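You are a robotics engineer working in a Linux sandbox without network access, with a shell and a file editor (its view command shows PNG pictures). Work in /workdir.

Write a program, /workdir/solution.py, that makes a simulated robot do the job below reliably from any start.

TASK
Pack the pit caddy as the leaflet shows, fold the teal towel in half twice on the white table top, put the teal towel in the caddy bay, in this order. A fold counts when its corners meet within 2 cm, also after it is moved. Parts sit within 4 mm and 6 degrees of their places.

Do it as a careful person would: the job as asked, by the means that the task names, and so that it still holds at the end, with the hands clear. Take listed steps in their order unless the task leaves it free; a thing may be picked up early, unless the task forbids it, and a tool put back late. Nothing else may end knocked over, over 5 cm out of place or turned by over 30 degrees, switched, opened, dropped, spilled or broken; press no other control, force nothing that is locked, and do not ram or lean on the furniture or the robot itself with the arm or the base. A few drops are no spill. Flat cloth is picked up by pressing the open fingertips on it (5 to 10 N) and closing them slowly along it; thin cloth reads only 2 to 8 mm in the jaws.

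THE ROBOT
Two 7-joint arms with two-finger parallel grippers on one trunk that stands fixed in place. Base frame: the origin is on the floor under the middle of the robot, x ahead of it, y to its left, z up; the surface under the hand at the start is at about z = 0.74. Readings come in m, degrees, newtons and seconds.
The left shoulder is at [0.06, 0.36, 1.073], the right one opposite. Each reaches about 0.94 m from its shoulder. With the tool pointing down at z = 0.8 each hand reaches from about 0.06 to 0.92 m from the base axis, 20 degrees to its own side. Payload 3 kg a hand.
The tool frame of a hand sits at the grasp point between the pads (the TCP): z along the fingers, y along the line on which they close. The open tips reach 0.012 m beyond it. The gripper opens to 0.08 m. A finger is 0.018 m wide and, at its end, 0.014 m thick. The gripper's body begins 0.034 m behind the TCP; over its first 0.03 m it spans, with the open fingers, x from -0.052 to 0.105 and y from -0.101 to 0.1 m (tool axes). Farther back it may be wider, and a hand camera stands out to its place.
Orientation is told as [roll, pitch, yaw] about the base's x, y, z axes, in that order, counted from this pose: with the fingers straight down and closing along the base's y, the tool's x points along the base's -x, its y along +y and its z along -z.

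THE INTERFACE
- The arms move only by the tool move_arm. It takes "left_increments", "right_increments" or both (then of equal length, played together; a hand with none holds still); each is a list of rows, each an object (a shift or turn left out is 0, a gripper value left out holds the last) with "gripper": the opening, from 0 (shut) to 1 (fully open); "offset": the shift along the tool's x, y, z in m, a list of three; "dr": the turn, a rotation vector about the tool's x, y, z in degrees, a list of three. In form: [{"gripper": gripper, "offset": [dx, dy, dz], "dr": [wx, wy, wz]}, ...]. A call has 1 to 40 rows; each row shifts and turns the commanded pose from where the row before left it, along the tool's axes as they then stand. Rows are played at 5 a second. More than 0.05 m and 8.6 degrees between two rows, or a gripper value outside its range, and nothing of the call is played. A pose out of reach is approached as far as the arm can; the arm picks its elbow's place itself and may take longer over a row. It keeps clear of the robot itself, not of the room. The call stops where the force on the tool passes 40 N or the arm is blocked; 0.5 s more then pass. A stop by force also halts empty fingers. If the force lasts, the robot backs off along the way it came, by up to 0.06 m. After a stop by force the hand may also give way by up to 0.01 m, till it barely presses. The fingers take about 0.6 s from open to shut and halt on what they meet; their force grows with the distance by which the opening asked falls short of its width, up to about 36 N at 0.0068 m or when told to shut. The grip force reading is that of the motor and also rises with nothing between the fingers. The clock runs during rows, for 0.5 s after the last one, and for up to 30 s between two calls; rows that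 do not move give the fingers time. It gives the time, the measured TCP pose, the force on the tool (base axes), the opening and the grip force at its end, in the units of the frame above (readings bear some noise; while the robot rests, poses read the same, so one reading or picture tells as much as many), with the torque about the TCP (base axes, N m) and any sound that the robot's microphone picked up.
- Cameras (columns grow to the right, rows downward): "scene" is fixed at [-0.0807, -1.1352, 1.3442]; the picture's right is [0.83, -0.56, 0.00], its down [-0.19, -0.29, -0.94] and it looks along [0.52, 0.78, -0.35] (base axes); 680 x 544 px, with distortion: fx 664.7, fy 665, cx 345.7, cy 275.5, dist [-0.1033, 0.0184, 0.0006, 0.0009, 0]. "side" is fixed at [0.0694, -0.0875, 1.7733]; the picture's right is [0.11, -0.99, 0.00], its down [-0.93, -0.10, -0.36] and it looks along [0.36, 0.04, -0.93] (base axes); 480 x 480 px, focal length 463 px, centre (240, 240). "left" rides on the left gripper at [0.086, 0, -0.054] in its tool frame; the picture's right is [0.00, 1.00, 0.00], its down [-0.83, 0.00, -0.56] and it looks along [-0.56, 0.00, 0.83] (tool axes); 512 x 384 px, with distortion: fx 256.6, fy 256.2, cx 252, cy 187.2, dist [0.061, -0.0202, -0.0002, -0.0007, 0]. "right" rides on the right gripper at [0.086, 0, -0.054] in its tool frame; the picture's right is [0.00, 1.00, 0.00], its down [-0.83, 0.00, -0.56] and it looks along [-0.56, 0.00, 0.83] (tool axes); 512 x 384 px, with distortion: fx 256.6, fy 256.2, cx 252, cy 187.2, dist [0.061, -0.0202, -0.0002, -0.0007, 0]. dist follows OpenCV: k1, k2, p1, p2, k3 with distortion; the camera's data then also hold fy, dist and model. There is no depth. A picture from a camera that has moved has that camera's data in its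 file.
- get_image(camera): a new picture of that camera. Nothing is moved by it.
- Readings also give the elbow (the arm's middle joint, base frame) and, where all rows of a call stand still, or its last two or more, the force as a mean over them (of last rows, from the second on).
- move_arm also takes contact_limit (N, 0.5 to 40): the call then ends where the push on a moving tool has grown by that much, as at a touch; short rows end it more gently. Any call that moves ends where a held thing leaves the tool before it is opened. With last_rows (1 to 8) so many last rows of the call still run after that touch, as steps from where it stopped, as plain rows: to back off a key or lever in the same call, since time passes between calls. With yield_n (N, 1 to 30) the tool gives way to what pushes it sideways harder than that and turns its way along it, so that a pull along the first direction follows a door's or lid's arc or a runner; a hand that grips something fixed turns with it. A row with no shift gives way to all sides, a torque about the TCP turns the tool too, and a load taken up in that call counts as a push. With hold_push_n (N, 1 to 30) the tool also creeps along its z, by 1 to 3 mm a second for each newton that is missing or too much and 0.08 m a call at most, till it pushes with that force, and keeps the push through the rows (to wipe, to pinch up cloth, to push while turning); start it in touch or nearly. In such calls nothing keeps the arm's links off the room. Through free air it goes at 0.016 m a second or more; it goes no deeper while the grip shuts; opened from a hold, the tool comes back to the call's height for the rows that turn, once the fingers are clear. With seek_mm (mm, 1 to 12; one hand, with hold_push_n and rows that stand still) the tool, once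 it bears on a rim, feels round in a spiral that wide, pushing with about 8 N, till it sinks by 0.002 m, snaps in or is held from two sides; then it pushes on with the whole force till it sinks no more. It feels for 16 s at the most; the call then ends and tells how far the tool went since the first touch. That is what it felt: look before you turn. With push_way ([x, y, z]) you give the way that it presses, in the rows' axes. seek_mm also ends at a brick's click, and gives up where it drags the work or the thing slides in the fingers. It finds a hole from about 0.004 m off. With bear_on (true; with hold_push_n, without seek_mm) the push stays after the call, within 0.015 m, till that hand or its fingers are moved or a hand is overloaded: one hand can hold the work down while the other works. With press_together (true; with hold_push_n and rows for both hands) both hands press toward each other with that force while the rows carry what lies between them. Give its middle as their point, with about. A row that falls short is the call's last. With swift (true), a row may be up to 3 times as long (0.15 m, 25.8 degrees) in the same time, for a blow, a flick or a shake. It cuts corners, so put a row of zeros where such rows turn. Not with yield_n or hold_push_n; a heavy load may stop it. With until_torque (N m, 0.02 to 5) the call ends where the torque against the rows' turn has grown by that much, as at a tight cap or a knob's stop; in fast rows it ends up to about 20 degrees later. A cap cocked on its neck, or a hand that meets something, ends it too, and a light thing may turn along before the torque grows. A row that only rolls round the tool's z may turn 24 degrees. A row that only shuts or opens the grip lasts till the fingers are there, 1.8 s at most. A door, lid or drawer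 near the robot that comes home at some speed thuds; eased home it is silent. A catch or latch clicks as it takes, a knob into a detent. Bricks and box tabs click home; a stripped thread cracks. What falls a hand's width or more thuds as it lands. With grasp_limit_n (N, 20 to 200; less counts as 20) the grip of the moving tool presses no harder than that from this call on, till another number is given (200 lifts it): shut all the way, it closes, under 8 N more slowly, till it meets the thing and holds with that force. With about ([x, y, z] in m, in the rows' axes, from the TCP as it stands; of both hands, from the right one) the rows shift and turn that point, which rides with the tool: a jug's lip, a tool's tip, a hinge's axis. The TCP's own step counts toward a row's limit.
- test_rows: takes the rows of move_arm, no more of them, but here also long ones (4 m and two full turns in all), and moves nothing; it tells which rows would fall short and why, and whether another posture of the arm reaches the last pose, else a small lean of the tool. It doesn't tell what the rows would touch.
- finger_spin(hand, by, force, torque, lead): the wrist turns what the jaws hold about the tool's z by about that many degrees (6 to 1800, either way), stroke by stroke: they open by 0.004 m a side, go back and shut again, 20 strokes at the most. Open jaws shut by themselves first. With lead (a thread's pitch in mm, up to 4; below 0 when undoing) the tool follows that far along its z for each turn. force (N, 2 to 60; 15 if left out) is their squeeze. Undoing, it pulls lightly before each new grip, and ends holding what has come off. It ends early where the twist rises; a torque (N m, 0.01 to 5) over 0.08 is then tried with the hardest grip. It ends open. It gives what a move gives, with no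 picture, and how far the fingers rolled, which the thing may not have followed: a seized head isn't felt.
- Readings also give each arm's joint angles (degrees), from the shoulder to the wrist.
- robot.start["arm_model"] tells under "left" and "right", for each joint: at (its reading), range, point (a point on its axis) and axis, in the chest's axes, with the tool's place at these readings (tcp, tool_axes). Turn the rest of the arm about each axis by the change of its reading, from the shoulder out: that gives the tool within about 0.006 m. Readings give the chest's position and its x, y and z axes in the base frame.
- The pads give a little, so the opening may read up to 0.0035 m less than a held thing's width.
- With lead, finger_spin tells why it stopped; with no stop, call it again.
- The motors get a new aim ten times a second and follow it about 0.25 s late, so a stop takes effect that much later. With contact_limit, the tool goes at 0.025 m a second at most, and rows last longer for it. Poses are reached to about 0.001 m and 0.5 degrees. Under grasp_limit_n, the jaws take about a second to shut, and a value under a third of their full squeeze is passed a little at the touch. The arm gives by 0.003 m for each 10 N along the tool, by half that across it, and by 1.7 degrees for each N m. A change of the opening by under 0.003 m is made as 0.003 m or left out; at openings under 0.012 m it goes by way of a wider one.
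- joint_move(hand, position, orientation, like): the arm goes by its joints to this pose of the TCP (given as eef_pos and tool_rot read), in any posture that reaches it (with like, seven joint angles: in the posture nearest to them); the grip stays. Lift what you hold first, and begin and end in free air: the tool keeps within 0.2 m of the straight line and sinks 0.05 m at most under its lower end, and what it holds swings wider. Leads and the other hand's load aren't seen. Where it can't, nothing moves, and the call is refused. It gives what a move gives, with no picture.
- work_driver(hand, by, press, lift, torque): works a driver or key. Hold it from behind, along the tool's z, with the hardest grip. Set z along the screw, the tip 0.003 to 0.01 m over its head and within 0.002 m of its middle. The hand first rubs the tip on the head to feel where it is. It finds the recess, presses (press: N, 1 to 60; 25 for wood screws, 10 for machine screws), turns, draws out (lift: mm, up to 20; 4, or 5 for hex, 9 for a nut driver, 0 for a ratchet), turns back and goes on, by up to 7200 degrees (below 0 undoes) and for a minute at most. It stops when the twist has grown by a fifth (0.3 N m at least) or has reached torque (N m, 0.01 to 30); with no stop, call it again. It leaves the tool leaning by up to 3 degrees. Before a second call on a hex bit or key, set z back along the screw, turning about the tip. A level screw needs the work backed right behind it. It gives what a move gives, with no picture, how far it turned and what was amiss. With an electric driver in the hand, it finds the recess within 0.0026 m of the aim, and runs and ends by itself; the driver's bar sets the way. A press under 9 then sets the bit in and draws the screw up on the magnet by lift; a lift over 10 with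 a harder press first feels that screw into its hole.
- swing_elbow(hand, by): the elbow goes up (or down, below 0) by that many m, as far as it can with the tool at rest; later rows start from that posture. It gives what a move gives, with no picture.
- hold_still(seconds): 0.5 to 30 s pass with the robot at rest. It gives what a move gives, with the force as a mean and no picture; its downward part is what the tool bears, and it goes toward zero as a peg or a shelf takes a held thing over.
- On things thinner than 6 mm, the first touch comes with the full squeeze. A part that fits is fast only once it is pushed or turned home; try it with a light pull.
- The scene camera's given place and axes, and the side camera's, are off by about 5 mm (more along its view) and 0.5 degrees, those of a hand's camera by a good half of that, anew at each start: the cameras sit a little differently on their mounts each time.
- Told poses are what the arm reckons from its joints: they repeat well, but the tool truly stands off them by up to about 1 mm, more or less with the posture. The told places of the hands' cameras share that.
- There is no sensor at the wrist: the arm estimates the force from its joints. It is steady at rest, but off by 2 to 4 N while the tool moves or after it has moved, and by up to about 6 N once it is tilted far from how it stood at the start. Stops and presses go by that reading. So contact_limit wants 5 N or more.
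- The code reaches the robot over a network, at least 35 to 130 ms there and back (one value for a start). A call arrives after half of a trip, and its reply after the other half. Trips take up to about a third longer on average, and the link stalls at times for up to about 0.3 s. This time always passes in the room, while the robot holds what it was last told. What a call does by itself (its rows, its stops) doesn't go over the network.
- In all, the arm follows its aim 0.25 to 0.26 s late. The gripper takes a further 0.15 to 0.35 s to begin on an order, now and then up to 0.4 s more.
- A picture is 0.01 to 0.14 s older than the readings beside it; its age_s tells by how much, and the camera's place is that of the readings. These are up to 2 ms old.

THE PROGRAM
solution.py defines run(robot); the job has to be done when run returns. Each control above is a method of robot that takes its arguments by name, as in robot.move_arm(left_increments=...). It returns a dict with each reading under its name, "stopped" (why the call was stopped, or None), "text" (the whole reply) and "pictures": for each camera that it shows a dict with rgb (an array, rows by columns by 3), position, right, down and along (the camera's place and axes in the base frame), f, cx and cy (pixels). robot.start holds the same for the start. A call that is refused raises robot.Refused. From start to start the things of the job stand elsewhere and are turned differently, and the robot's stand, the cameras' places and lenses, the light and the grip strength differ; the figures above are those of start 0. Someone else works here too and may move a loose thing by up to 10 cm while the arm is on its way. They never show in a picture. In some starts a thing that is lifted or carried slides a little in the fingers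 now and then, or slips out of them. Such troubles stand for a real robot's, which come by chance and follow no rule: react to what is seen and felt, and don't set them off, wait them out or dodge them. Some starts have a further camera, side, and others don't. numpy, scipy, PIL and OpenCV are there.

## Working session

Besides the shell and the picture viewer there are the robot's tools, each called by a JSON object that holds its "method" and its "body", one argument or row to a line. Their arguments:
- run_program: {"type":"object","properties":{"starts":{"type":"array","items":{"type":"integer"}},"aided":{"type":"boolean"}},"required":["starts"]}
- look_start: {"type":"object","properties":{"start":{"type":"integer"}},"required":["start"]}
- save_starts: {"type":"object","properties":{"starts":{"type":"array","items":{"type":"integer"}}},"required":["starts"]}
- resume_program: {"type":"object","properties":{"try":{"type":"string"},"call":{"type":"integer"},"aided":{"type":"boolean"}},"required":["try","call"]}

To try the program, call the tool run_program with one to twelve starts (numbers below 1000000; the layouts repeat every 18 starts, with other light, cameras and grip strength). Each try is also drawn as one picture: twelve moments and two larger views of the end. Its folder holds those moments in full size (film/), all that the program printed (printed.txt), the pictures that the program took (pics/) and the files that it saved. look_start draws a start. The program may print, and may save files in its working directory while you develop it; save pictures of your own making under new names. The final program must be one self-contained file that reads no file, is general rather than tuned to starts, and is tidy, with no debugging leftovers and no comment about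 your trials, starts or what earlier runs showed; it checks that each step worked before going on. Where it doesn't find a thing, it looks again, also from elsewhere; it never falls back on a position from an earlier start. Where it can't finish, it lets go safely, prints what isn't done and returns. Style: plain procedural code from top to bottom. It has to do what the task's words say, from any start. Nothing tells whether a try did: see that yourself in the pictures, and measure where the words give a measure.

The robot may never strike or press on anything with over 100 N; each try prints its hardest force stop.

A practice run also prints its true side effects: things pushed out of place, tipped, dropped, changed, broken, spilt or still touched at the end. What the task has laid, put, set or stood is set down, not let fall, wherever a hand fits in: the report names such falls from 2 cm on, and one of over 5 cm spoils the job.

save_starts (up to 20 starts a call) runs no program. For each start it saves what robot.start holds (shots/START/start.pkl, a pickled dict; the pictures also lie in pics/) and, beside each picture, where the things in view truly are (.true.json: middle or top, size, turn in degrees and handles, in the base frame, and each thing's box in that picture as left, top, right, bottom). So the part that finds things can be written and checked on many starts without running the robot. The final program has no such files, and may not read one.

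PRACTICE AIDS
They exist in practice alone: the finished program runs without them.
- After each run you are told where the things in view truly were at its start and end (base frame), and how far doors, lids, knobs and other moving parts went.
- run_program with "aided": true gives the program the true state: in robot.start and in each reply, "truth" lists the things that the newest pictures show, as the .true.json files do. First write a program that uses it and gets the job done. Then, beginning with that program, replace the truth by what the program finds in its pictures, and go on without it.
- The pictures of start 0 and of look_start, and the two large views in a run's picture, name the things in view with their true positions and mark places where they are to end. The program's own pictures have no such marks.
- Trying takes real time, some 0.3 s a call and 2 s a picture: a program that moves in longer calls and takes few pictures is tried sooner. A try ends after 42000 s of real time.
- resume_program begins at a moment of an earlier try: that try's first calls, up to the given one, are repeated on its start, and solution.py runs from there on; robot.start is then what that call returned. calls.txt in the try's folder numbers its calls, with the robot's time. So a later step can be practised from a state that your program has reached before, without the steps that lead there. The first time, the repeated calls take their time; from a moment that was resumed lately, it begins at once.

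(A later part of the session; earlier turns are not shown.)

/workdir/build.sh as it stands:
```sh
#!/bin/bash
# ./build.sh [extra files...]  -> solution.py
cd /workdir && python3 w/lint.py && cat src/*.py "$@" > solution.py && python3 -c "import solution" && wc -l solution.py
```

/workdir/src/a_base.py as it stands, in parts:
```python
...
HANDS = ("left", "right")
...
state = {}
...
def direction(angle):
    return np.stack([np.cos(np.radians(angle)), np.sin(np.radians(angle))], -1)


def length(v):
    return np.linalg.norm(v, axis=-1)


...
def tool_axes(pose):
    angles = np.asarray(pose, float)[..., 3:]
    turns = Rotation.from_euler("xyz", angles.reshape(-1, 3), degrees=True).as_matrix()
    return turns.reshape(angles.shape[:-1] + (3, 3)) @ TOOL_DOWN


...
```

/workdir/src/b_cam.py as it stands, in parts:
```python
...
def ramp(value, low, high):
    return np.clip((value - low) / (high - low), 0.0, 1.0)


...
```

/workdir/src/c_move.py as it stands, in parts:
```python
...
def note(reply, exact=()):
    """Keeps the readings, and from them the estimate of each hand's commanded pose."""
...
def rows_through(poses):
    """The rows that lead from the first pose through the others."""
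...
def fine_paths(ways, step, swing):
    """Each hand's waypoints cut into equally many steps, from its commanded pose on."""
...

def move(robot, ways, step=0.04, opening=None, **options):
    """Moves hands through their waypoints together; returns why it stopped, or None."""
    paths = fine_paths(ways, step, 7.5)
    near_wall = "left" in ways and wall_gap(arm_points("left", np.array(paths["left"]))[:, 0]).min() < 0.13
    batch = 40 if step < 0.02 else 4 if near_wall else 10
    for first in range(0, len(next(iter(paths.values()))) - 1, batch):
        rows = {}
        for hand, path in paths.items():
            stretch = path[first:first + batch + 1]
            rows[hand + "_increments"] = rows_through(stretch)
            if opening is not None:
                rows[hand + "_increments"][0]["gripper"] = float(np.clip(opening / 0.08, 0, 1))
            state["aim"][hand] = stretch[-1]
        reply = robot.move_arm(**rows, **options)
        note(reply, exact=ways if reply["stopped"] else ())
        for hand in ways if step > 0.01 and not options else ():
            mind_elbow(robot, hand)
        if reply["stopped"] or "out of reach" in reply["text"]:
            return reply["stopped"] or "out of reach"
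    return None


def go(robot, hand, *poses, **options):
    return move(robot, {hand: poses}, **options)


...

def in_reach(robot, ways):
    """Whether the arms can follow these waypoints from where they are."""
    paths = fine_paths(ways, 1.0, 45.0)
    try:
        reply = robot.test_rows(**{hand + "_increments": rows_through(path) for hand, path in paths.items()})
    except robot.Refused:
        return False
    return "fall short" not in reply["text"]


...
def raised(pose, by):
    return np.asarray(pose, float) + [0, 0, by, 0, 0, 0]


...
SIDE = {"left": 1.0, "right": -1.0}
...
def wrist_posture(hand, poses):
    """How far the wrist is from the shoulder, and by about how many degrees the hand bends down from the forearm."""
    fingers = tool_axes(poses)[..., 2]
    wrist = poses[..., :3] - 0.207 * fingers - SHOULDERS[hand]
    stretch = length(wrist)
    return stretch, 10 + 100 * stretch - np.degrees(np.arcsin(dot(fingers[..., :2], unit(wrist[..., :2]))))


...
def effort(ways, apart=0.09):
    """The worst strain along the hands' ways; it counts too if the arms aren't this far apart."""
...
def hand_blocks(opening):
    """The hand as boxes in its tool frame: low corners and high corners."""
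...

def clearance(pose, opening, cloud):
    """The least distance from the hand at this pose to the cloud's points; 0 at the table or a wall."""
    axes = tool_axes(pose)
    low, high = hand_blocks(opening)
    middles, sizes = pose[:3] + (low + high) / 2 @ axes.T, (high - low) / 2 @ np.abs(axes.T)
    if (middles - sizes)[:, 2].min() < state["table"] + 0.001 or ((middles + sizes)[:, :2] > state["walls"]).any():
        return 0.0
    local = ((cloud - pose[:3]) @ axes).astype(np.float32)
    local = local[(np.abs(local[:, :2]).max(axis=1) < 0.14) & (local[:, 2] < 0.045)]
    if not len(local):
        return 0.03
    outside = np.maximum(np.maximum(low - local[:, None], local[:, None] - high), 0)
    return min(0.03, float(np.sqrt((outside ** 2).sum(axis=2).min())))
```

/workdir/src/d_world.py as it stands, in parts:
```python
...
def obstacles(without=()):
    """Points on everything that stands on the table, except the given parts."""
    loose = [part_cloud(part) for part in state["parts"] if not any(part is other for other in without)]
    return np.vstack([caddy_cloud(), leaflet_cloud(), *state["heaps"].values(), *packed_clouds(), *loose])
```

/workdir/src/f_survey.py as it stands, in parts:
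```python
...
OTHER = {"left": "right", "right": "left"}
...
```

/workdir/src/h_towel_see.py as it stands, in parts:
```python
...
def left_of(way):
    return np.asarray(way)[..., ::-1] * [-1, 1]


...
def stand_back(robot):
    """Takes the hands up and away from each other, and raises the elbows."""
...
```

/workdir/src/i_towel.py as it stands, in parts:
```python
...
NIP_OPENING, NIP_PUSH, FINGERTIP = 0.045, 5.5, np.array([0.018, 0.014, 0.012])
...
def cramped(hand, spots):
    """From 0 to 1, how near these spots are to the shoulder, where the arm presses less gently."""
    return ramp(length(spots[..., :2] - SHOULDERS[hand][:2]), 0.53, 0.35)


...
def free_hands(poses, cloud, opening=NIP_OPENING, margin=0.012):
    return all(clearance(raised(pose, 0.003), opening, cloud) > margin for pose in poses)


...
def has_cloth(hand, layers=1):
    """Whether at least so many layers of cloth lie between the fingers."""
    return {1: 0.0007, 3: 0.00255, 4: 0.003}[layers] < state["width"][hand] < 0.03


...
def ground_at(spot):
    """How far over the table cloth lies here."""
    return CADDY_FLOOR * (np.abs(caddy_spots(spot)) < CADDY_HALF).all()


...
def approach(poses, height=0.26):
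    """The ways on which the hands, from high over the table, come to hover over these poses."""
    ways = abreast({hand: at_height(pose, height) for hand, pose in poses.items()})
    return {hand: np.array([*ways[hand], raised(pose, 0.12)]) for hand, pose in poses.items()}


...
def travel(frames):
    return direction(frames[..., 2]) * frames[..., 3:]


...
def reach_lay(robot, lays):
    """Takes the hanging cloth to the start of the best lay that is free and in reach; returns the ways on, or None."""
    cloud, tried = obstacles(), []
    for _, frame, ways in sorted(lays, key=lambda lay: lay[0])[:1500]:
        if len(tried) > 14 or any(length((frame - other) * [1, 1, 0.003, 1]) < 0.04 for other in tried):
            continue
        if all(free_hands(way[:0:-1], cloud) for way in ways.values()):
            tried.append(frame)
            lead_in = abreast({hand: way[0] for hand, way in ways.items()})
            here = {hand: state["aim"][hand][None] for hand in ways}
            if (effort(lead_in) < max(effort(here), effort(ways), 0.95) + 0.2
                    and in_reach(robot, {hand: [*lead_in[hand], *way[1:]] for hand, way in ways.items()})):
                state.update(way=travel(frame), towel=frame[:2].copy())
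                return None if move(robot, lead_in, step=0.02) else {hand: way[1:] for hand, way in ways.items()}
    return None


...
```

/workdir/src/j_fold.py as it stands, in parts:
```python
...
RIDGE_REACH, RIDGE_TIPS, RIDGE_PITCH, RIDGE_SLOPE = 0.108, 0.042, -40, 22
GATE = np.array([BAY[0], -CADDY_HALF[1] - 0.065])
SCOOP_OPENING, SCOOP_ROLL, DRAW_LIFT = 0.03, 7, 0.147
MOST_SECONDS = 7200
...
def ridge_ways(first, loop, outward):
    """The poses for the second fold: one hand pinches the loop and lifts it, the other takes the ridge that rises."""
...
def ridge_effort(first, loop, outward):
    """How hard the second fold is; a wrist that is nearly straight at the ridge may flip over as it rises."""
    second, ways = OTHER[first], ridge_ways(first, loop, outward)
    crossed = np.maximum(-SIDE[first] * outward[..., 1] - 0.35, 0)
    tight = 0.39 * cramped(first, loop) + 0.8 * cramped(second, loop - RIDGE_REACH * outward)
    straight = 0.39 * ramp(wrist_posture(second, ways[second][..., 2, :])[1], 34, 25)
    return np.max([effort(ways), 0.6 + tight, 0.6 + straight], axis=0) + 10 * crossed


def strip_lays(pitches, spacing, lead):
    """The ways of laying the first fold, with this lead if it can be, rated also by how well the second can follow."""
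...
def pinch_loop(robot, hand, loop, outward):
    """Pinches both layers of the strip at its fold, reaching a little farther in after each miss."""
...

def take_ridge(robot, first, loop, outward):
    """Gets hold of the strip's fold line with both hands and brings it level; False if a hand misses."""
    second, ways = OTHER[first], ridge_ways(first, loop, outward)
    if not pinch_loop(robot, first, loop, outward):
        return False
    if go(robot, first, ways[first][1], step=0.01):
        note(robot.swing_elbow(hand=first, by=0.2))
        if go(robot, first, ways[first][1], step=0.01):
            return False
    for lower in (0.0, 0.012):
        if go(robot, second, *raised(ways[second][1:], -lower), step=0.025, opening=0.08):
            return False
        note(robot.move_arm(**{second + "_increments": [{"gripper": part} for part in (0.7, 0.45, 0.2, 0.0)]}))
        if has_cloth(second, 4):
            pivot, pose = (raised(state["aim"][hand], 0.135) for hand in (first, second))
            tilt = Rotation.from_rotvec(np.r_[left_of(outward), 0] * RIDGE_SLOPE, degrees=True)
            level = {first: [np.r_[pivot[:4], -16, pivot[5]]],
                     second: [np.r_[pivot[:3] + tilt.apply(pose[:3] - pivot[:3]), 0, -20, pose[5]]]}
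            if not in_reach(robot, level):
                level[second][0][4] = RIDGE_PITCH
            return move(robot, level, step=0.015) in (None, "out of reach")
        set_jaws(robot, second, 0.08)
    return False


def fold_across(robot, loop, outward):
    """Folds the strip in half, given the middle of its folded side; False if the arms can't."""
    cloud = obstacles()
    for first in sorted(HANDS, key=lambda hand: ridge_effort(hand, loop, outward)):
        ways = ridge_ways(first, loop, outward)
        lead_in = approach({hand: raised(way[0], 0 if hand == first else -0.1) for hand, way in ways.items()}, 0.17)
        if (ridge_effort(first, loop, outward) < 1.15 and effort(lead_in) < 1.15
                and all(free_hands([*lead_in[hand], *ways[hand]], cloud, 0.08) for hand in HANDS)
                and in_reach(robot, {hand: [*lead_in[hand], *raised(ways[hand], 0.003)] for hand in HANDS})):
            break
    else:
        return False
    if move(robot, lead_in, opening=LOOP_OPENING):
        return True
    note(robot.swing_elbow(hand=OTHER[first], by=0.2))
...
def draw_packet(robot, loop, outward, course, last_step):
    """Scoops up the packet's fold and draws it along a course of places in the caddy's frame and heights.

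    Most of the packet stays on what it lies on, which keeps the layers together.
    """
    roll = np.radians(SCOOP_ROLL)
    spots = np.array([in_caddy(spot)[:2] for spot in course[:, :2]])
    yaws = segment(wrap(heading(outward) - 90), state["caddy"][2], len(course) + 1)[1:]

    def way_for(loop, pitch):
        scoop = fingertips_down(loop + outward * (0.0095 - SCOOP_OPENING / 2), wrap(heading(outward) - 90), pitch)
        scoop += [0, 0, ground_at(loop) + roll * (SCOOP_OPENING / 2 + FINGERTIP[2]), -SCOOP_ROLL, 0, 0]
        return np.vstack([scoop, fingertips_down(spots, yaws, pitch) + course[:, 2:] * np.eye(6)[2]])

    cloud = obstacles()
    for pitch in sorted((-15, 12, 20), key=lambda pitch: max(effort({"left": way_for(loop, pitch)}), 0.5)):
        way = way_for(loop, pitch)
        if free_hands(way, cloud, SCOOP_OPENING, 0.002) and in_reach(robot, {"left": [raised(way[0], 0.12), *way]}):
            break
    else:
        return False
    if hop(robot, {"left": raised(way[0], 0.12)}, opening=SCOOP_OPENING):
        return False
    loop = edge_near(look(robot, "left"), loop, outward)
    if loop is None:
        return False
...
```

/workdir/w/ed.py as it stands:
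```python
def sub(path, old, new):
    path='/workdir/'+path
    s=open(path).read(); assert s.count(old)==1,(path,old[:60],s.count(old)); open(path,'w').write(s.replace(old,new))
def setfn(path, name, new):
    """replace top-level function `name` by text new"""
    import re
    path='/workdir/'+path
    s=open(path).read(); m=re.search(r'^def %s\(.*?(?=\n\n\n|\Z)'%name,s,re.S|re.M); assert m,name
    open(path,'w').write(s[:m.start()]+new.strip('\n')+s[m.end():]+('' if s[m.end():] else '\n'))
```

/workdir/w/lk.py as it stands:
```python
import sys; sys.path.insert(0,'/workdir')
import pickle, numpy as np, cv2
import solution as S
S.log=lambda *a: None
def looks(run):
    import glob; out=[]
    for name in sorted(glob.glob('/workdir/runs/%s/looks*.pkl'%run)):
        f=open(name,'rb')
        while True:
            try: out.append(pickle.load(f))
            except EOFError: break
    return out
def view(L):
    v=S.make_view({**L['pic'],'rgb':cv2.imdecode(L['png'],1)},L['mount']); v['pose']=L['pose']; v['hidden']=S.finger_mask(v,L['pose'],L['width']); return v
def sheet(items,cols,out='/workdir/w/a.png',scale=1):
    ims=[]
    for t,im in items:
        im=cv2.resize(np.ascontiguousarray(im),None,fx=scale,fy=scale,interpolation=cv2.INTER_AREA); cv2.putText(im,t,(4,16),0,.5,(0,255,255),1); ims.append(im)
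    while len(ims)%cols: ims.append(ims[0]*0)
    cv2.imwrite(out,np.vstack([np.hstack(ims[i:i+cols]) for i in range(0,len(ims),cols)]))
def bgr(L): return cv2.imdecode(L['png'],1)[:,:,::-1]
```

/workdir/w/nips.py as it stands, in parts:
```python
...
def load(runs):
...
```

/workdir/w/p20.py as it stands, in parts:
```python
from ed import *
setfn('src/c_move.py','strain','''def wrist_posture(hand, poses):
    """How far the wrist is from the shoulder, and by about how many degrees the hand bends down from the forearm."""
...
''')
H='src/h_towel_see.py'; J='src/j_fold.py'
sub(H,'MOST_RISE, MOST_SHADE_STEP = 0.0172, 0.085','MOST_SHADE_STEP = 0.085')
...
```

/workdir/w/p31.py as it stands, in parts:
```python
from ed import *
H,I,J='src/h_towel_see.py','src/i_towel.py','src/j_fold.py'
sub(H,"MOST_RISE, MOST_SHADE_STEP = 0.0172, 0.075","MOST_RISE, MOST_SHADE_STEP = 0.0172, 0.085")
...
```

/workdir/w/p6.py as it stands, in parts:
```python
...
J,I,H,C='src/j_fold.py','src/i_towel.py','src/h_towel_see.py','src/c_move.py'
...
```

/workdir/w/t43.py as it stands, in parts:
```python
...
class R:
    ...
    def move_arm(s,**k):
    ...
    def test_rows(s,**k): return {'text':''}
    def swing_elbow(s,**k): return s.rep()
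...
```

```bash
cd /workdir/w; cat > p40.py <<'E'
from ed import *
sub('src/c_move.py','''def move(robot, ways, step=0.04, opening=None, **options):
    """Moves hands through their waypoints together; returns why it stopped, or None."""
    paths = fine_paths(ways, step, 7.5)
''','''def off_walls(pose):
    """The pose, drawn back by as much as the hand would come too near to a wall."""
    beyond = hand_extent(pose, 0.08)[1][:2] - state["walls"] - [0.01, 0.05]
    return pose - np.r_[np.maximum(beyond, 0), 0, 0, 0, 0]


def move(robot, ways, step=0.04, opening=None, **options):
    """Moves hands through their waypoints together; returns why it stopped, or None."""
    paths = fine_paths(ways, step, 7.5)
    paths = fine_paths({hand: map(off_walls, path[1:]) for hand, path in paths.items()}, 0.048, 8.4)
''')
sub('src/c_move.py','''def clearance(pose, opening, cloud):
    """The least distance from the hand at this pose to the cloud's points; 0 at the table or a wall."""
    axes = tool_axes(pose)
    low, high = hand_blocks(opening)
    middles, sizes = pose[:3] + (low + high) / 2 @ axes.T, (high - low) / 2 @ np.abs(axes.T)
    if (middles - sizes)[:, 2].min() < state["table"] + 0.001 or ((middles + sizes)[:, :2] > state["walls"]).any():
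        return 0.0
    local = ((cloud - pose[:3]) @ axes).astype(np.float32)
''','''def hand_extent(pose, opening):
    """The low and the high corner of the box round the hand at this pose."""
    axes, (low, high) = tool_axes(pose), hand_blocks(opening)
    middles, sizes = pose[:3] + (low + high) / 2 @ axes.T, (high - low) / 2 @ np.abs(axes.T)
    return (middles - sizes).min(axis=0), (middles + sizes).max(axis=0)


def clearance(pose, opening, cloud):
    """The least distance from the hand at this pose to the cloud's points; 0 at the table or a wall."""
    low, high = hand_extent(pose, opening)
    if low[2] < state["table"] + 0.001 or (high[:2] > state["walls"]).any():
        return 0.0
    low, high = hand_blocks(opening)
    local = ((cloud - pose[:3]) @ tool_axes(pose)).astype(np.float32)
''')
sub('src/i_towel.py','free_hands(way[:0:-1], cloud)','free_hands(way[::-1], cloud)')
sub('src/j_fold.py','SCOOP_OPENING, SCOOP_ROLL, DRAW_LIFT = 0.03, 7, 0.147','SCOOP_OPENING, SCOOP_ROLLS, DRAW_LIFT = 0.03, (7, 4.5), 0.147')
sub('src/j_fold.py','''    roll = np.radians(SCOOP_ROLL)
''','')
sub('src/j_fold.py','def way_for(loop, pitch):','def way_for(loop, pitch, roll=SCOOP_ROLLS[0]):')
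sub('src/j_fold.py','ground_at(loop) + roll * (SCOOP_OPENING / 2 + FINGERTIP[2]), -SCOOP_ROLL, 0, 0]','ground_at(loop) + np.radians(roll) * (SCOOP_OPENING / 2 + FINGERTIP[2]), -roll, 0, 0]')
sub('src/j_fold.py','''    cloud = obstacles()
    for pitch in sorted((-15, 12, 20), key=lambda pitch: max(effort({"left": way_for(loop, pitch)}), 0.5)):
        way = way_for(loop, pitch)
''','''    cloud = obstacles()
    pitches = sorted((-15, 12, 20), key=lambda pitch: max(effort({"left": way_for(loop, pitch)}), 0.5))
    for lean in product(pitches, SCOOP_ROLLS):
        way = way_for(loop, *lean)
''')
sub('src/j_fold.py','''    way = way_for(loop, pitch)
    done''','''    way = way_for(loop, *lean)
    done''')
E
python3 p40.py; cat > e6.py <<'E'


def run(robot):
    np.set_printoptions(suppress=True, precision=3, linewidth=200)
    state.update(aim={}, pose={}, width={}, mount={}, table=0.74, walls=np.array([.97,.7]), caddy=np.array([.51,.4,0]))
    note(robot.start)
    cy=[t for t in robot.start["truth"] if t["name"]=="caddy bay"][0]; cy=cy.get("middle",cy.get("top"))[1]
    loop,outward=(np.array([.55,-.115]) if cy>.405 else np.array([.55,-.07])),direction(60)
    first,second="left","right"; J=lambda: np.round(state["reply"]["right_joint angles"]).astype(int)
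    for var in ("direct","raise","pitch","rows","swing"):
        ways=ridge_ways(first,loop,outward)
        lead=approach({h:raised(w[0],0 if h==first else -.1) for h,w in ways.items()},.17)
        move(robot,lead); note(robot.swing_elbow(hand=second,by=.2)); a=J()
        go(robot,first,ways[first][1],step=.01); go(robot,second,*ways[second][1:],step=.025); b=J()
        pivot,pose=(raised(state["aim"][h],.135) for h in (first,second))
        tilt=Rotation.from_rotvec(np.r_[left_of(outward),0]*RIDGE_SLOPE,degrees=True)
        lev={first:[np.r_[pivot[:4],-16,pivot[5]]],second:[np.r_[pivot[:3]+tilt.apply(pose[:3]-pivot[:3]),0,-20,pose[5]]]}
        if var=="raise": lev={first:[pivot]+lev[first],second:[pose]+lev[second]}
        if var=="pitch": lev={h:[raised(w[0],-.12),w[0]] for h,w in lev.items()}
        if var=="swing": note(robot.swing_elbow(hand=second,by=-.03)); print(" swung",J())
        print(var,a,b,robot.test_rows(**{h+"_increments":rows_through(p) for h,p in fine_paths(lev,.015,7.5).items()})["text"][:200].replace("\n"," "))
        if var=="rows":
            P=fine_paths(lev,.015,7.5)
            for k in range(1,len(P[first])): move(robot,{h:[P[h][k]] for h in HANDS},step=.016,grasp_limit_n=200); print("  ",J(),state["reply"]["right_elbow"])
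        else: print("  ->",move(robot,lev,step=.015),J(),state["reply"]["t"])
        if J()[5]<0 or abs(J()[2])>60:
            stand_back(robot)
E
cd ..; ./build.sh w/e6.py
```

```text
dup []
undefined set() shadow {('project', 'flat'), ('add', 'shift'), ('straight_run', 'run'), ('finger_mask', 'block'), ('likeness', 'product'), ('seat_goal', 'lift'), ('fill_seat', 'lift')}
unused [] long lines 11
2446 solution.py
```

{"method": "run_program", "body": {
  "starts": [14,16],
  "aided": true
}}

```text
start 14: the program ran to its end; ended at 97 s after 69 calls; force stops 0; side effects: none; picture: runs/106_start14/film.png
truly, at the start (base frame, m): white dish wheel middle [0.386, 0.231, 0.752], turned -120.0 degrees; white dish wheel middle [0.473, 0.234, 0.752], turned -90.0 degrees; white dish wheel middle [0.563, 0.197, 0.752], turned 106.0 degrees; white dish wheel middle [0.671, 0.218, 0.752], turned -56.0 degrees; red oil bottle middle [0.379, 0.073, 0.784], turned 82.0 degrees; yellow oil bottle middle [0.438, 0.138, 0.784], turned -163.0 degrees; green oil bottle middle [0.46, 0.082, 0.784], turned 118.0 degrees; purple oil bottle middle [0.727, 0.096, 0.784], turned -166.0 degrees; short race pack middle [0.615, 0.082, 0.788], turned -80.0 degrees; short race pack middle [0.52, 0.119, 0.788], turned -37.0 degrees; teal towel middle [0.726, -0.033, 0.76], its own corners [[0.712, -0.007, 0.741], [0.659, -0.081, 0.741], [0.84, -0.086, 0.741], [0.816, 0.084, 0.742]], 26% lying open; white table top top [0.65, 0.0, 0.74], turned -90.0 degrees; caddy bay top [0.458, 0.43, 0.744], turned -90.0 degrees; pit caddy middle [0.51, 0.43, 0.799], turned -90.0 degrees; leaflet middle [0.849, 0.384, 0.873], turned -90.0 degrees
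truly, at the end (base frame, m): white dish wheel middle [0.386, 0.231, 0.752], turned -120.0 degrees; white dish wheel middle [0.473, 0.234, 0.752], turned -90.0 degrees; white dish wheel middle [0.563, 0.197, 0.752], turned 106.0 degrees; white dish wheel middle [0.671, 0.218, 0.752], turned -56.0 degrees; red oil bottle middle [0.379, 0.073, 0.784], turned 82.0 degrees; yellow oil bottle middle [0.438, 0.138, 0.784], turned -163.0 degrees; green oil bottle middle [0.46, 0.082, 0.784], turned 118.0 degrees; purple oil bottle middle [0.727, 0.096, 0.784], turned -166.0 degrees; short race pack middle [0.615, 0.082, 0.788], turned -80.0 degrees; short race pack middle [0.52, 0.119, 0.788], turned -37.0 degrees; teal towel middle [0.726, -0.033, 0.76], its own corners [[0.712, -0.007, 0.741], [0.659, -0.081, 0.741], [0.84, -0.086, 0.741], [0.816, 0.084, 0.742]], 26% lying open; white table top top [0.65, 0.0, 0.74], turned -90.0 degrees; caddy bay top [0.458, 0.43, 0.744], turned -90.0 degrees; yellow club t-shirt middle [0.525, -0.358, 0.776], its own corners (two of the hem, then the upper outer ends) [[0.446, -0.358, 0.742], [0.517, -0.347, 0.742], [0.572, -0.45, 0.741], [0.47, -0.275, 0.741]], the middle of its top edge [0.606, -0.37, 0.745], 19% lying open
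direct [  44   -2  -29  157   71   18 -112] [  44   21  -27  144  116   37 -149] right hand would fall short: row 11, 12 (row 11: joint 6, 7 at its end (1 is at the shoulder); short by 0.008 m and 1.0 degrees; another posture of the arm reaches the last pose)
  -> out of reach [ -52   27   74  123  160  -32 -208] 15.8
raise [  66   -2  -51  157   69   17 -111] [  63   26  -45  144  116   44 -144] every row is in reach
  -> None [ 42 -14 -26 153  18  26 -59] 59.2
pitch [  73   -3  -59  157   69   17 -111] [  69   29  -51  145  118   48 -142] every row is in reach
  -> None [ 52 -16 -37 154  11  26 -55] 69.7
rows [  56   -2  -42  157   70   18 -112] [  53   23  -36  144  116   40 -147] every row is in reach
   [  54   20  -36  145  112   36 -143] [0.2, -0.2501, 1.347]
   [  55   17  -36  146  108   33 -140] [0.1878, -0.2619, 1.3571]
   [  56   14  -37  146  103   30 -135] [0.179, -0.274, 1.3648]
   [  56   10  -37  147   96   26 -129] [0.168, -0.2871, 1.3721]
   [  57    7  -37  148   90   23 -123] [0.158, -0.301, 1.3791]
   [  58    3  -37  149   81   20 -115] [0.147, -0.315, 1.3849]
   [  58    0  -37  151   70   19 -104] [0.1371, -0.3319, 1.3889]
   [ 57  -4 -37 153  57  18 -93] [0.126, -0.3501, 1.3931]
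   [ 54  -7 -35 154  43  18 -82] [0.1139, -0.3658, 1.3949]
   [ 50 -10 -32 154  32  20 -72] [0.103, -0.377, 1.3959]
   [ 45 -12 -29 154  24  23 -65] [0.0911, -0.3859, 1.3968]
   [ 42 -14 -26 153  17  26 -59] [0.08, -0.392, 1.397]
 swung [  80   38  -61  146  120   56 -138]
swing [  76   -4  -62  157   69   16 -112] [  68   29  -50  145  117   47 -143] every row is in reach
  -> None [ 52 -16 -37 154  10  25 -54] 96.9

start 16: the program ran to its end; ended at 83 s after 53 calls; force stops 0; side effects: none; picture: runs/106_start16/film.png
truly, at the start (base frame, m): white dish wheel middle [0.381, 0.165, 0.752], turned 51.0 degrees; white dish wheel middle [0.468, 0.181, 0.752], turned -97.0 degrees; white dish wheel middle [0.568, 0.177, 0.752], turned -163.0 degrees; white dish wheel middle [0.666, 0.168, 0.752], turned 26.0 degrees; red oil bottle middle [0.467, -0.007, 0.784], turned -176.0 degrees; yellow oil bottle middle [0.66, 0.095, 0.784], turned 17.0 degrees; green oil bottle middle [0.604, 0.009, 0.784], turned -75.0 degrees; purple oil bottle middle [0.413, -0.031, 0.784], turned -103.0 degrees; short race pack middle [0.44, 0.076, 0.788], turned 119.0 degrees; short race pack middle [0.525, 0.058, 0.788], turned 79.0 degrees; teal towel middle [0.783, -0.041, 0.767], its own corners [[0.753, 0.011, 0.741], [0.677, -0.084, 0.747], [0.868, -0.072, 0.741], [0.831, 0.07, 0.745]], 19% lying open; white table top top [0.65, -0.05, 0.74], turned -90.0 degrees; caddy bay top [0.458, 0.38, 0.744], turned -90.0 degrees; pit caddy middle [0.51, 0.38, 0.799], turned -90.0 degrees; yellow club t-shirt middle [0.525, -0.408, 0.776], its own corners (two of the hem, then the upper outer ends) [[0.446, -0.407, 0.742], [0.518, -0.397, 0.742], [0.572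, -0.5, 0.741], [0.47, -0.325, 0.741]], the middle of its top edge [0.606, -0.42, 0.745], 19% lying open; leaflet middle [0.834, 0.378, 0.873], turned -89.0 degrees
truly, at the end (base frame, m): white dish wheel middle [0.381, 0.165, 0.752], turned 51.0 degrees; white dish wheel middle [0.468, 0.181, 0.752], turned -97.0 degrees; white dish wheel middle [0.568, 0.177, 0.752], turned -163.0 degrees; white dish wheel middle [0.666, 0.168, 0.752], turned 26.0 degrees; red oil bottle middle [0.467, -0.007, 0.784], turned -176.0 degrees; yellow oil bottle middle [0.66, 0.095, 0.784], turned 17.0 degrees; green oil bottle middle [0.604, 0.009, 0.784], turned -75.0 degrees; purple oil bottle middle [0.413, -0.031, 0.784], turned -103.0 degrees; short race pack middle [0.44, 0.076, 0.788], turned 119.0 degrees; short race pack middle [0.525, 0.058, 0.788], turned 79.0 degrees; teal towel middle [0.783, -0.041, 0.767], its own corners [[0.753, 0.011, 0.741], [0.677, -0.084, 0.747], [0.868, -0.072, 0.741], [0.831, 0.07, 0.745]], 19% lying open; white table top top [0.65, -0.05, 0.74], turned -90.0 degrees; caddy bay top [0.458, 0.38, 0.744], turned -90.0 degrees; yellow club t-shirt middle [0.525, -0.408, 0.776], its own corners (two of the hem, then the upper outer ends) [[0.446, -0.407, 0.742], [0.518, -0.397, 0.742], [0.572, -0.5, 0.741], [0.47, -0.325, 0.741]], the middle of its top edge [0.606, -0.42, 0.745], 19% lying open
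direct [  57    0  -35  155   76   16 -110] [  56   24  -32  142  120   37 -145] every row is in reach
  -> None [ 48 -12 -27 151  17  25 -53] 14.8
raise [  76    0  -54  154   75   17 -110] [  72   30  -48  143  121   44 -140] every row is in reach
  -> None [ 53 -12 -32 152  15  24 -52] 25.3
pitch [  89    0  -67  155   75   16 -110] [  77   32  -52  143  122   47 -138] every row is in reach
  -> None [ 135   26 -112  147   60   42  -82] 34.9
rows [  65    0  -42  155   76   16 -111] [  60   25  -36  142  120   38 -144] every row is in reach
   [  61   22  -37  142  116   35 -140] [0.191, -0.2279, 1.3419]
   [  62   19  -37  143  112   31 -137] [0.1821, -0.238, 1.351]
   [  62   16  -37  144  107   28 -132] [0.1729, -0.2499, 1.359]
   [  63   13  -37  144  100   25 -126] [0.165, -0.2629, 1.3668]
   [  64    9  -37  146   92   22 -119] [0.156, -0.2779, 1.374]
   [  65    6  -38  147   84   19 -112] [0.1479, -0.2921, 1.38]
   [  45    2  -18  148   72   17 -101] [0.1421, -0.314, 1.3859]
   [ 45  -1 -19 150  61  17 -91] [0.1312, -0.3269, 1.3898]
   [ 44  -3 -18 151  49  17 -81] [0.1209, -0.3379, 1.3931]
   [ 42  -6 -18 152  38  19 -71] [0.109, -0.35, 1.396]
   [ 39  -9 -16 152  29  22 -63] [0.0992, -0.3579, 1.397]
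   [ 37 -11 -14 151  23  25 -57] [0.0879, -0.365, 1.3977]
 swung [  78   33  -53  143  122   48 -138]
swing [  50    0  -28  155   75   16 -110] [  48   22  -24  141  120   34 -147] every row is in reach
  -> None [ 64 -14 -44 152   8  23 -47] 82.5
```

```bash
cd /workdir/w; cat > p41.py <<'E'
from ed import *
sub('src/c_move.py','''def in_reach(robot, ways):
    """Whether the arms can follow these waypoints from where they are."""
    paths = fine_paths(ways, 1.0, 45.0)''','''def in_reach(robot, ways, step=1.0):
    """Whether the arms can follow these waypoints from where they are."""
    paths = fine_paths(ways, step, 45.0)''')
setfn('src/j_fold.py','take_ridge','''
def level_ridge(robot, first, outward):
    """Lifts the fold line and brings it level, on a way on which no wrist flips over."""
    second, aims = OTHER[first], state["aim"]
    pivot, pose = (raised(aims[hand], 0.135) for hand in (first, second))
    tilt = Rotation.from_rotvec(np.r_[left_of(outward), 0] * RIDGE_SLOPE, degrees=True)
    level = {first: np.r_[pivot[:4], -16, pivot[5]],
             second: np.r_[pivot[:3] + tilt.apply(pose[:3] - pivot[:3]), 0, -20, pose[5]]}
    for straight_up in (0.01, 0.07, 0.04, 0.1, 0.15, 0.135):
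        ways = {hand: [raised(aims[hand], straight_up), level[hand]] for hand in HANDS}
        if in_reach(robot, {hand: ways[hand] + [raised(level[hand], 0.04)] for hand in HANDS}, step=0.015):
            break
    return move(robot, ways, step=0.015) in (None, "out of reach")


def take_ridge(robot, first, loop, outward):
    """Gets hold of the strip's fold line with both hands and lifts it; False if a hand misses."""
    second, ways = OTHER[first], ridge_ways(first, loop, outward)
    if not pinch_loop(robot, first, loop, outward):
        return False
    if go(robot, first, ways[first][1], step=0.01):
        note(robot.swing_elbow(hand=first, by=0.2))
        if go(robot, first, ways[first][1], step=0.01):
            return False
    if go(robot, second, *ways[second][1:], step=0.025, opening=0.08):
        return False
    note(robot.move_arm(**{second + "_increments": [{"gripper": part} for part in (0.7, 0.45, 0.2, 0.0)]}))
    return has_cloth(second, 4) and level_ridge(robot, first, outward)
''')
E
python3 p41.py; cd ..; ./build.sh; cd w; cat t81.py; python3 t81.py
```

```text
dup []
undefined set() shadow {('fill_seat', 'lift'), ('finger_mask', 'block'), ('project', 'flat'), ('straight_run', 'run'), ('add', 'shift'), ('likeness', 'product'), ('seat_goal', 'lift')}
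unused [] long lines 11
2423 solution.py
from lk import *
seen=pickle.load(open('layouts.pkl','rb'))
def bend(first,loop,out):
    sec=S.OTHER[first]; take=S.ridge_ways(first,loop,out)[sec][2]; f=S.tool_axes(take)[:,2]; fl=take[:3]-.207*f-S.SHOULDERS[sec]
    return 10+100*S.length(fl)-np.degrees(np.arcsin(f[:2]@S.unit(fl[:2])))
old=S.ridge_effort
def new(first, loop, outward):
    second, ways = S.OTHER[first], S.ridge_ways(first, loop, outward)
    return np.maximum(old(first,loop,outward), S.strain(second, ways[second][...,2,:])+float(sys.argv[1]))
for k,d in sorted(seen.items()):
    if k in(1,4,5,12,13,10,8): continue
    S.state.update(pickle.load(open(d+'/state.pkl','rb'))); S.state['way']=np.zeros(2); S.state['parts']=[]
    txt=''
    for fn in(old,new):
      S.ridge_effort=fn
      L=S.strip_lays({'left':-15,'right':-15},.35,0)
      for lead in(1,-1):
        Q=sorted([l for l in L if l[1][3]==lead],key=lambda l:l[0])
        if not Q: txt+=' none'; continue
        c,f,w=Q[0]; loop=f[:2]+.015*S.travel(f); e=[fn(h,loop,S.travel(f)) for h in S.HANDS]; h=S.HANDS[np.argmin(e)]
        txt+=' |%+d c%.1f %.2f %.2f %3d %s%.2f b%2.0f L%.2f'%(lead,c-1.5,*f[:3],h[0],min(e),bend(h,loop,S.travel(f)),S.length(w['left'][-1,:2]-w['left'][0,:2]))
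    print('%2d'%k,txt)Traceback (most recent call last):
  File "/workdir/w/t81.py", line 16, in <module>
    L=S.strip_lays({'left':-15,'right':-15},.35,0)
  File "/workdir/solution.py", line 2116, in strip_lays
    later = np.min([ridge_effort(hand, loops, travel(frames)) for hand in HANDS], axis=0)
                    ~~~~~~~~~~~~^^^^^^^^^^^^^^^^^^^^^^^^^^^^^
  File "/workdir/w/t81.py", line 9, in new
    return np.maximum(old(first,loop,outward), S.strain(second, ways[second][...,2,:])+float(sys.argv[1]))
                                                                                             ~~~~~~~~^^^
IndexError: list index out of range
```

```bash
cd /workdir/w; cat > t81.py <<'E'
from lk import *
seen=pickle.load(open('layouts.pkl','rb'))
def mk(w1,st):
    def f(first, loop, outward):
        second, ways = S.OTHER[first], S.ridge_ways(first, loop, outward)
        crossed = np.maximum(-S.SIDE[first] * outward[..., 1] - 0.35, 0)
        tight = w1 * S.cramped(first, loop) + 0.8 * S.cramped(second, loop - S.RIDGE_REACH * outward)
        straight = st * S.ramp(S.wrist_posture(second, ways[second][..., 2, :])[1], 34, 25)
        return np.max([S.effort(ways), 0.6 + tight, 0.6 + straight], axis=0) + 10 * crossed
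    return f
for k,d in sorted(seen.items()):
    if k in(1,4,5,12,13,10,8,15,17): continue
    S.state.update(pickle.load(open(d+'/state.pkl','rb'))); S.state['way']=np.zeros(2); S.state['parts']=[]
    for fn in(mk(.39,.39),mk(.6,.25)):
      txt=''
      S.ridge_effort=fn
      L=S.strip_lays({'left':-15,'right':-15},.35,0); cloud=S.obstacles()
      for lead in(1,-1):
        Q=sorted([l for l in L if l[1][3]==lead],key=lambda l:l[0])
        q=next((q for q in Q if all(S.free_hands(w[::-1],cloud) for w in q[2].values())),None)
        if not q: txt+=' none'; continue
        c,f,w=q; loop=f[:2]+.015*S.travel(f); e=[fn(h,loop,S.travel(f)) for h in S.HANDS]; h=S.HANDS[np.argmin(e)]
        txt+=' |%+d c%.1f %.2f %5.2f %3d %s%.2f L%.2f'%(lead,c-1.5,*f[:3],h[0],min(e),S.length(w['left'][-1,:2]-w['left'][0,:2]))
      print('%2d'%k,txt)
E
python3 t81.py
```

```text
 0  |+1 c2.2 0.59 -0.13  60 l0.69 L0.26 |-1 c2.5 0.44 -0.25  30 r0.92 L0.26
 0  |+1 c2.2 0.59 -0.13  60 l0.69 L0.26 |-1 c3.2 0.49 -0.28  50 r0.93 L0.19
 2  |+1 c2.3 0.54 -0.13  60 l0.91 L0.26 |-1 c2.4 0.42 -0.21  20 r0.94 L0.26
 2  |+1 c2.2 0.54 -0.08  60 l0.85 L0.26 |-1 c3.0 0.47 -0.23  30 r0.99 L0.19
 3  |+1 c2.3 0.67  0.04  10 l0.69 L0.22 |-1 c2.4 0.45  0.02  30 r0.61 L0.26
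 3  |+1 c2.2 0.67  0.04  10 l0.65 L0.22 |-1 c2.4 0.45  0.02  30 r0.61 L0.26
 6  |+1 c2.6 0.57 -0.00   0 r0.61 L0.22 |-1 c2.0 0.44 -0.03  20 r0.68 L0.26
 6  |+1 c2.6 0.57 -0.00   0 r0.61 L0.22 |-1 c2.1 0.44 -0.00  20 r0.68 L0.26
 7  |+1 c2.4 0.59 -0.10  60 l0.74 L0.26 |-1 c2.1 0.44 -0.10  20 r0.78 L0.26
 7  |+1 c2.3 0.59 -0.10  60 l0.69 L0.26 |-1 c2.3 0.44 -0.10  20 r0.88 L0.26
 9  |+1 c2.5 0.54 -0.08  60 l0.99 L0.26 |-1 c2.1 0.44 -0.11  20 r0.78 L0.26
 9  |+1 c2.2 0.54 -0.08  60 l0.85 L0.26 |-1 c2.3 0.44 -0.11  20 r0.88 L0.26
11  |+1 c2.2 0.59 -0.13  60 l0.69 L0.26 |-1 c2.2 0.44 -0.16  20 r0.84 L0.26
11  |+1 c2.2 0.59 -0.13  60 l0.69 L0.26 |-1 c2.4 0.42 -0.11   0 r0.94 L0.26
14  |+1 c2.5 0.64 -0.01   0 l0.85 L0.26 |-1 c2.1 0.42  0.07 -10 l0.77 L0.26
14  |+1 c2.5 0.64 -0.01   0 l0.85 L0.26 |-1 c2.3 0.42  0.07 -10 l0.87 L0.26
16  |+1 c2.7 0.64 -0.06   0 l0.92 L0.26 |-1 c2.3 0.49 -0.06  20 r0.64 L0.22
16  |+1 c2.7 0.64 -0.06   0 l0.92 L0.26 |-1 c2.3 0.49 -0.06  20 r0.65 L0.22
```

```bash
cd /workdir/w; python3 - <<'E'
from ed import *
sub('src/j_fold.py','straight = 0.39 * ramp','straight = 0.25 * ramp')
E
cat seq.py; python3 seq.py 105; python3 seq.py 104
```

```text
import sys,re,glob,numpy as np
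def arr(s): return np.array([float(x) for x in re.findall(r'-?\d+\.?\d*(?:e-?\d+)?',s)])
for d in sorted(sum((glob.glob('/workdir/runs/%s*'%a) for a in sys.argv[1:]),[])):
    out=['.'];tc=None;last=None;st=False
    for l in open(d+'/log.txt'):
        w=l.split()
        if len(w)<3: continue
        if w[2]=='TRUE':
            tc=arr(l[l.index('['):l.index(']')]).reshape(4,3)
            if last=='F':
                out[-1]+='(%d,%d)'%tuple(1000*np.linalg.norm(tc[[0,2]]-tc[[1,3]],axis=1)); last=None
        elif w[2]=='HANG':
            m=re.search(r'\[\[(.*?)\], ([\d.]+)',l); n=len(m[1].split(',')) if m[1] else 0
            if out and out[-1]=='l': out[-1]='%d'%(100*float(m[2])) if n==2 else 'one' if n else 'lost'
        elif w[2]=='>' and w[3]=='lift_towel': out.append('l')
        elif w[2]=='>' and w[3]=='fold_along': out.append('F'); last='F'
        elif w[2]=='fold_along' and 'False' in l: out[-1]='f!'; last=None
        elif w[2]=='>' and w[3]=='fold_across': out.append('X')
        elif w[2]=='>' and w[3]=='smooth_towel': out.append('S')
        elif w[2]=='stroke': st=True
        elif w[2]=='smooth_corner':
            if out[-1][0]=='F': last='F'
            elif out[-1][0]!='S': out.append('S')
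            out[-1]+='+' if st else '-'; st=False
        elif w[2]=='roughness' and float(w[4])>=1: out[-1]+='n'
        elif w[2]=='free_hems' and l.count('[[')>0: out.append('h')
        elif w[2]=='fold_across' and 'False' in l: out[-1]='x!'
        elif w[2]=='RIDGE': out[-1]+='%s[%s]'%(w[3][0],','.join('%.1f'%(1000*x) for x in arr(w[5])[::1 if w[3]=='left' else -1]))
        elif w[2]=='>' and w[3]=='give_up': out.append('giveup')
        elif w[2]=='GAP': out.append('%s%s'%(w[3][0].upper(),w[4]))
        elif w[2]=='draw_packet' and 'False' in l: out.append('d!')
        elif w[2]=='neat_corner' and 'False' in l: out[-1]+='n'
        elif w[2]=='DONE': out.append('DONE')
        elif w[2]=='STOWED': out.append('|')
    print(d[-11:],' '.join(out))
05_start109 . 24 one 43 44 33 h S++++ h F(16,10) Xr[5.2,4.0] T88 | one 32 h S++++ h F(6,3) Xr[3.4,4.6] T28 | 13 26 32 44 34 h S++++ h F
05_start110 . 31 31 h h h 31 one 35 h h h 35 h S+++ h F(11,6) Xr[4.6,45.1] giveup 41 h h h 35 h S++++ h F(7,9)+(7,5) Xl[3.5,3.8] giveup 19 43 40 30 36 h S++++ h F(15,3)nn++(12,6) Xl[6.2,5.4] giveup 14 22
05_start111 . one 40 29 15 38 h S+++ h F(9,15)+(9,6) Xl[4.5,5.0] T17 T16 B12 | DONE
05_start113 . one 34 31 33 h S++++ h F(4,22)+(2,19) 38 h S++++ h h 37 h h h 37 h S++++ h F(14,7)+(9,7) Xr[3.5,3.5] T95 | 14 44 22 28 31 34 h h h 33 h S++++ h F(16,18)+(15,17) 38
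05_start114 . 21 31 33 36 h h h 38 36 20 h h h 35 h h h 36 h h h 35 h S++++ h F(22,21)n++(27,19)n 37 36 h S++++ h F(4,16)+(4,15) Xr[4.0,8.2] T18 T12 B11 | DONE
05_start116 . 24 41 44 18 35 h S++++ h F(7,5) Xl[4.3,5.0] T19 T16 S+ T16 d! T16 S+ T17 | one 17 36 33 h S++++ h h 35 h S++++ h F(10,12)+(10,11) Xl[3.1,4.8] T26 T22 S+ T21 S+ T21 | one 17 38 h h h 37
05_start117 . 20 24 27 29 32 h S++++ h F(4,12)n+(5,9) Xl[4.1,4.8] T17 T16 B13 | DONE
05_start118 .
05_start120 . one 24 30 28 30 28 19 24 h S++- h F(41,9)n+(43,9) Xl[2.1,80.1] giveup 36 36 h S++++ h F(11,10)n++(12,5) Xl[3.3,4.2] giveup 22 32 34 34 h h h 35 h h h 36 h S++++ h F
05_start121 .
05_start122 . one 13 34 34 37 h S++++ h F(8,2) Xl[3.2,4.5] T27 T21 B14 | DONE
05_start124 . one 20 31 33 h S+++ h F(5,8) Xr[4.6,4.6] T21 T17n S+ T18 d! T18 d! T18 d! T18 d! T18 d! T18 d! T18 d! T18 d! T18 d! | 16 32 31 36 h S++++ h F(9,15)++(10,9) Xr[4.1,4.6] T22 T20 S+ T21 S+ T23 | 15 35 19 31 26 34 34
04_start102 . one 30 h 31 S+-++ h F(7,7) Xr[3.6,4.9] T13 T10 B8 | DONE
104_start83 . 34 29 S++++ 31 S++++ h 33 S++++ h 37 S++++ h F(27,11)n++(11,9) Xr[4.3,4.7] T25 T24 B12 | DONE
104_start87 . 33 22 33 S++++ h 33 S++++ h F(5,53)n+(12,50) Xl[3.2,4.4] T53 T52n | 15 35 S++++ h 35 S++++ h F(43,41)n++(46,42)n 35 39 35 S++++ h F(15,3)+(12,2) Xl[3.6,4.4] T26 T22n | one 35 35 S++++ 35 S++++ h 32 S++++ h 37 S++++ h 38 S+++ h 35 S+++ h 35 S++++ h 35 S++++ h 35
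104_start88 . one 34 S++++ 34 S++++ h F(55,18)n++(54,18) Xr[4.8,7.5] T58 | 14 33 18 S++++ 37 S++++ h F(22,31)++(29,29) Xr[3.4,3.4] T30 | one 32 38 20 S++++ 21 S++++ 24 S++ h F(13,18) Xr[4.4,4.8] T50 | 14 34 45 21 S++++ 24 29 S+++ h 34
104_start89 . one one 28 30 23 S++++ 30 S++++ 35 S++++ 34 S++++ h F(9,5)n+(8,5) Xl[4.0,4.4] T17 T15 B15 | DONE
104_start90 . one one 37 27 20 39 35 S++++ h F(5,4)+(6,6) Xl[3.2,5.0] T20 T15 B8 | DONE
104_start91 . one 42 18 28 29 S++++ 35 S++++ h F(11,15) Xr[3.2,4.0] T29 T25n | one l 21 35 h 35 S++++ h F(2,21) Xl[3.4,4.0] T25 T23 B22 | DONE
104_start92 . one 36 h 35 S++++ h F(10,7) Xr[2.9,3.8] T19 T18 B9 | DONE
104_start93 . one 29 16 S++++ 36 S+++ h F(8,10) Xl[4.0,4.7] T17 | one 44 21 30 S++++ one 40 20 27 28 23 S++++ 22 S++++ 32 S++++ h 38 S++++ h 33 S++-+ h F(18,52)n++(10,49)n 38 19 31 S++++ 38 S++++ h F
104_start95 . one 36 30 S++++ h F(34,20) Xl[2.7,80.0] giveup 34 34 45 23 S++++ 31 S++++ h F(43,6) Xl[2.6,80.0] giveup 34 34 S+++ h F(9,24)+(8,8) Xl[5.6,5.5] T22 T21 B17 | DONE
104_start97 . 28 22 one 33 32 S++++ h F giveup(32,268) 22 S++-+ h 25 S++++ 34 S++++ h 36 S++++ h F(36,4)n+(26,11)n 37 S+++ h F(30,3)n+(28,7)n 36 36 h 34 35 h 42 32 31 23 30 S++++ 33 S++++ 32 S++++ h 34 S++++ 36
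104_start99 . 24 32 44 22 34 S+++ h F(16,9)+(8,9) Xl[3.0,5.1] giveup 16 29 30 33 S+-++ h F(20,8)+(26,9) Xr[3.9,4.3] T12 T13 B19n | one 38 h 35 S+++ h F(10,34)n+(11,22) Xl[3.2,5.3] T32 T28n | 16 13 28 22 30 S++++ 34 S+++ h F(19,15)+(18,15)n 38
```

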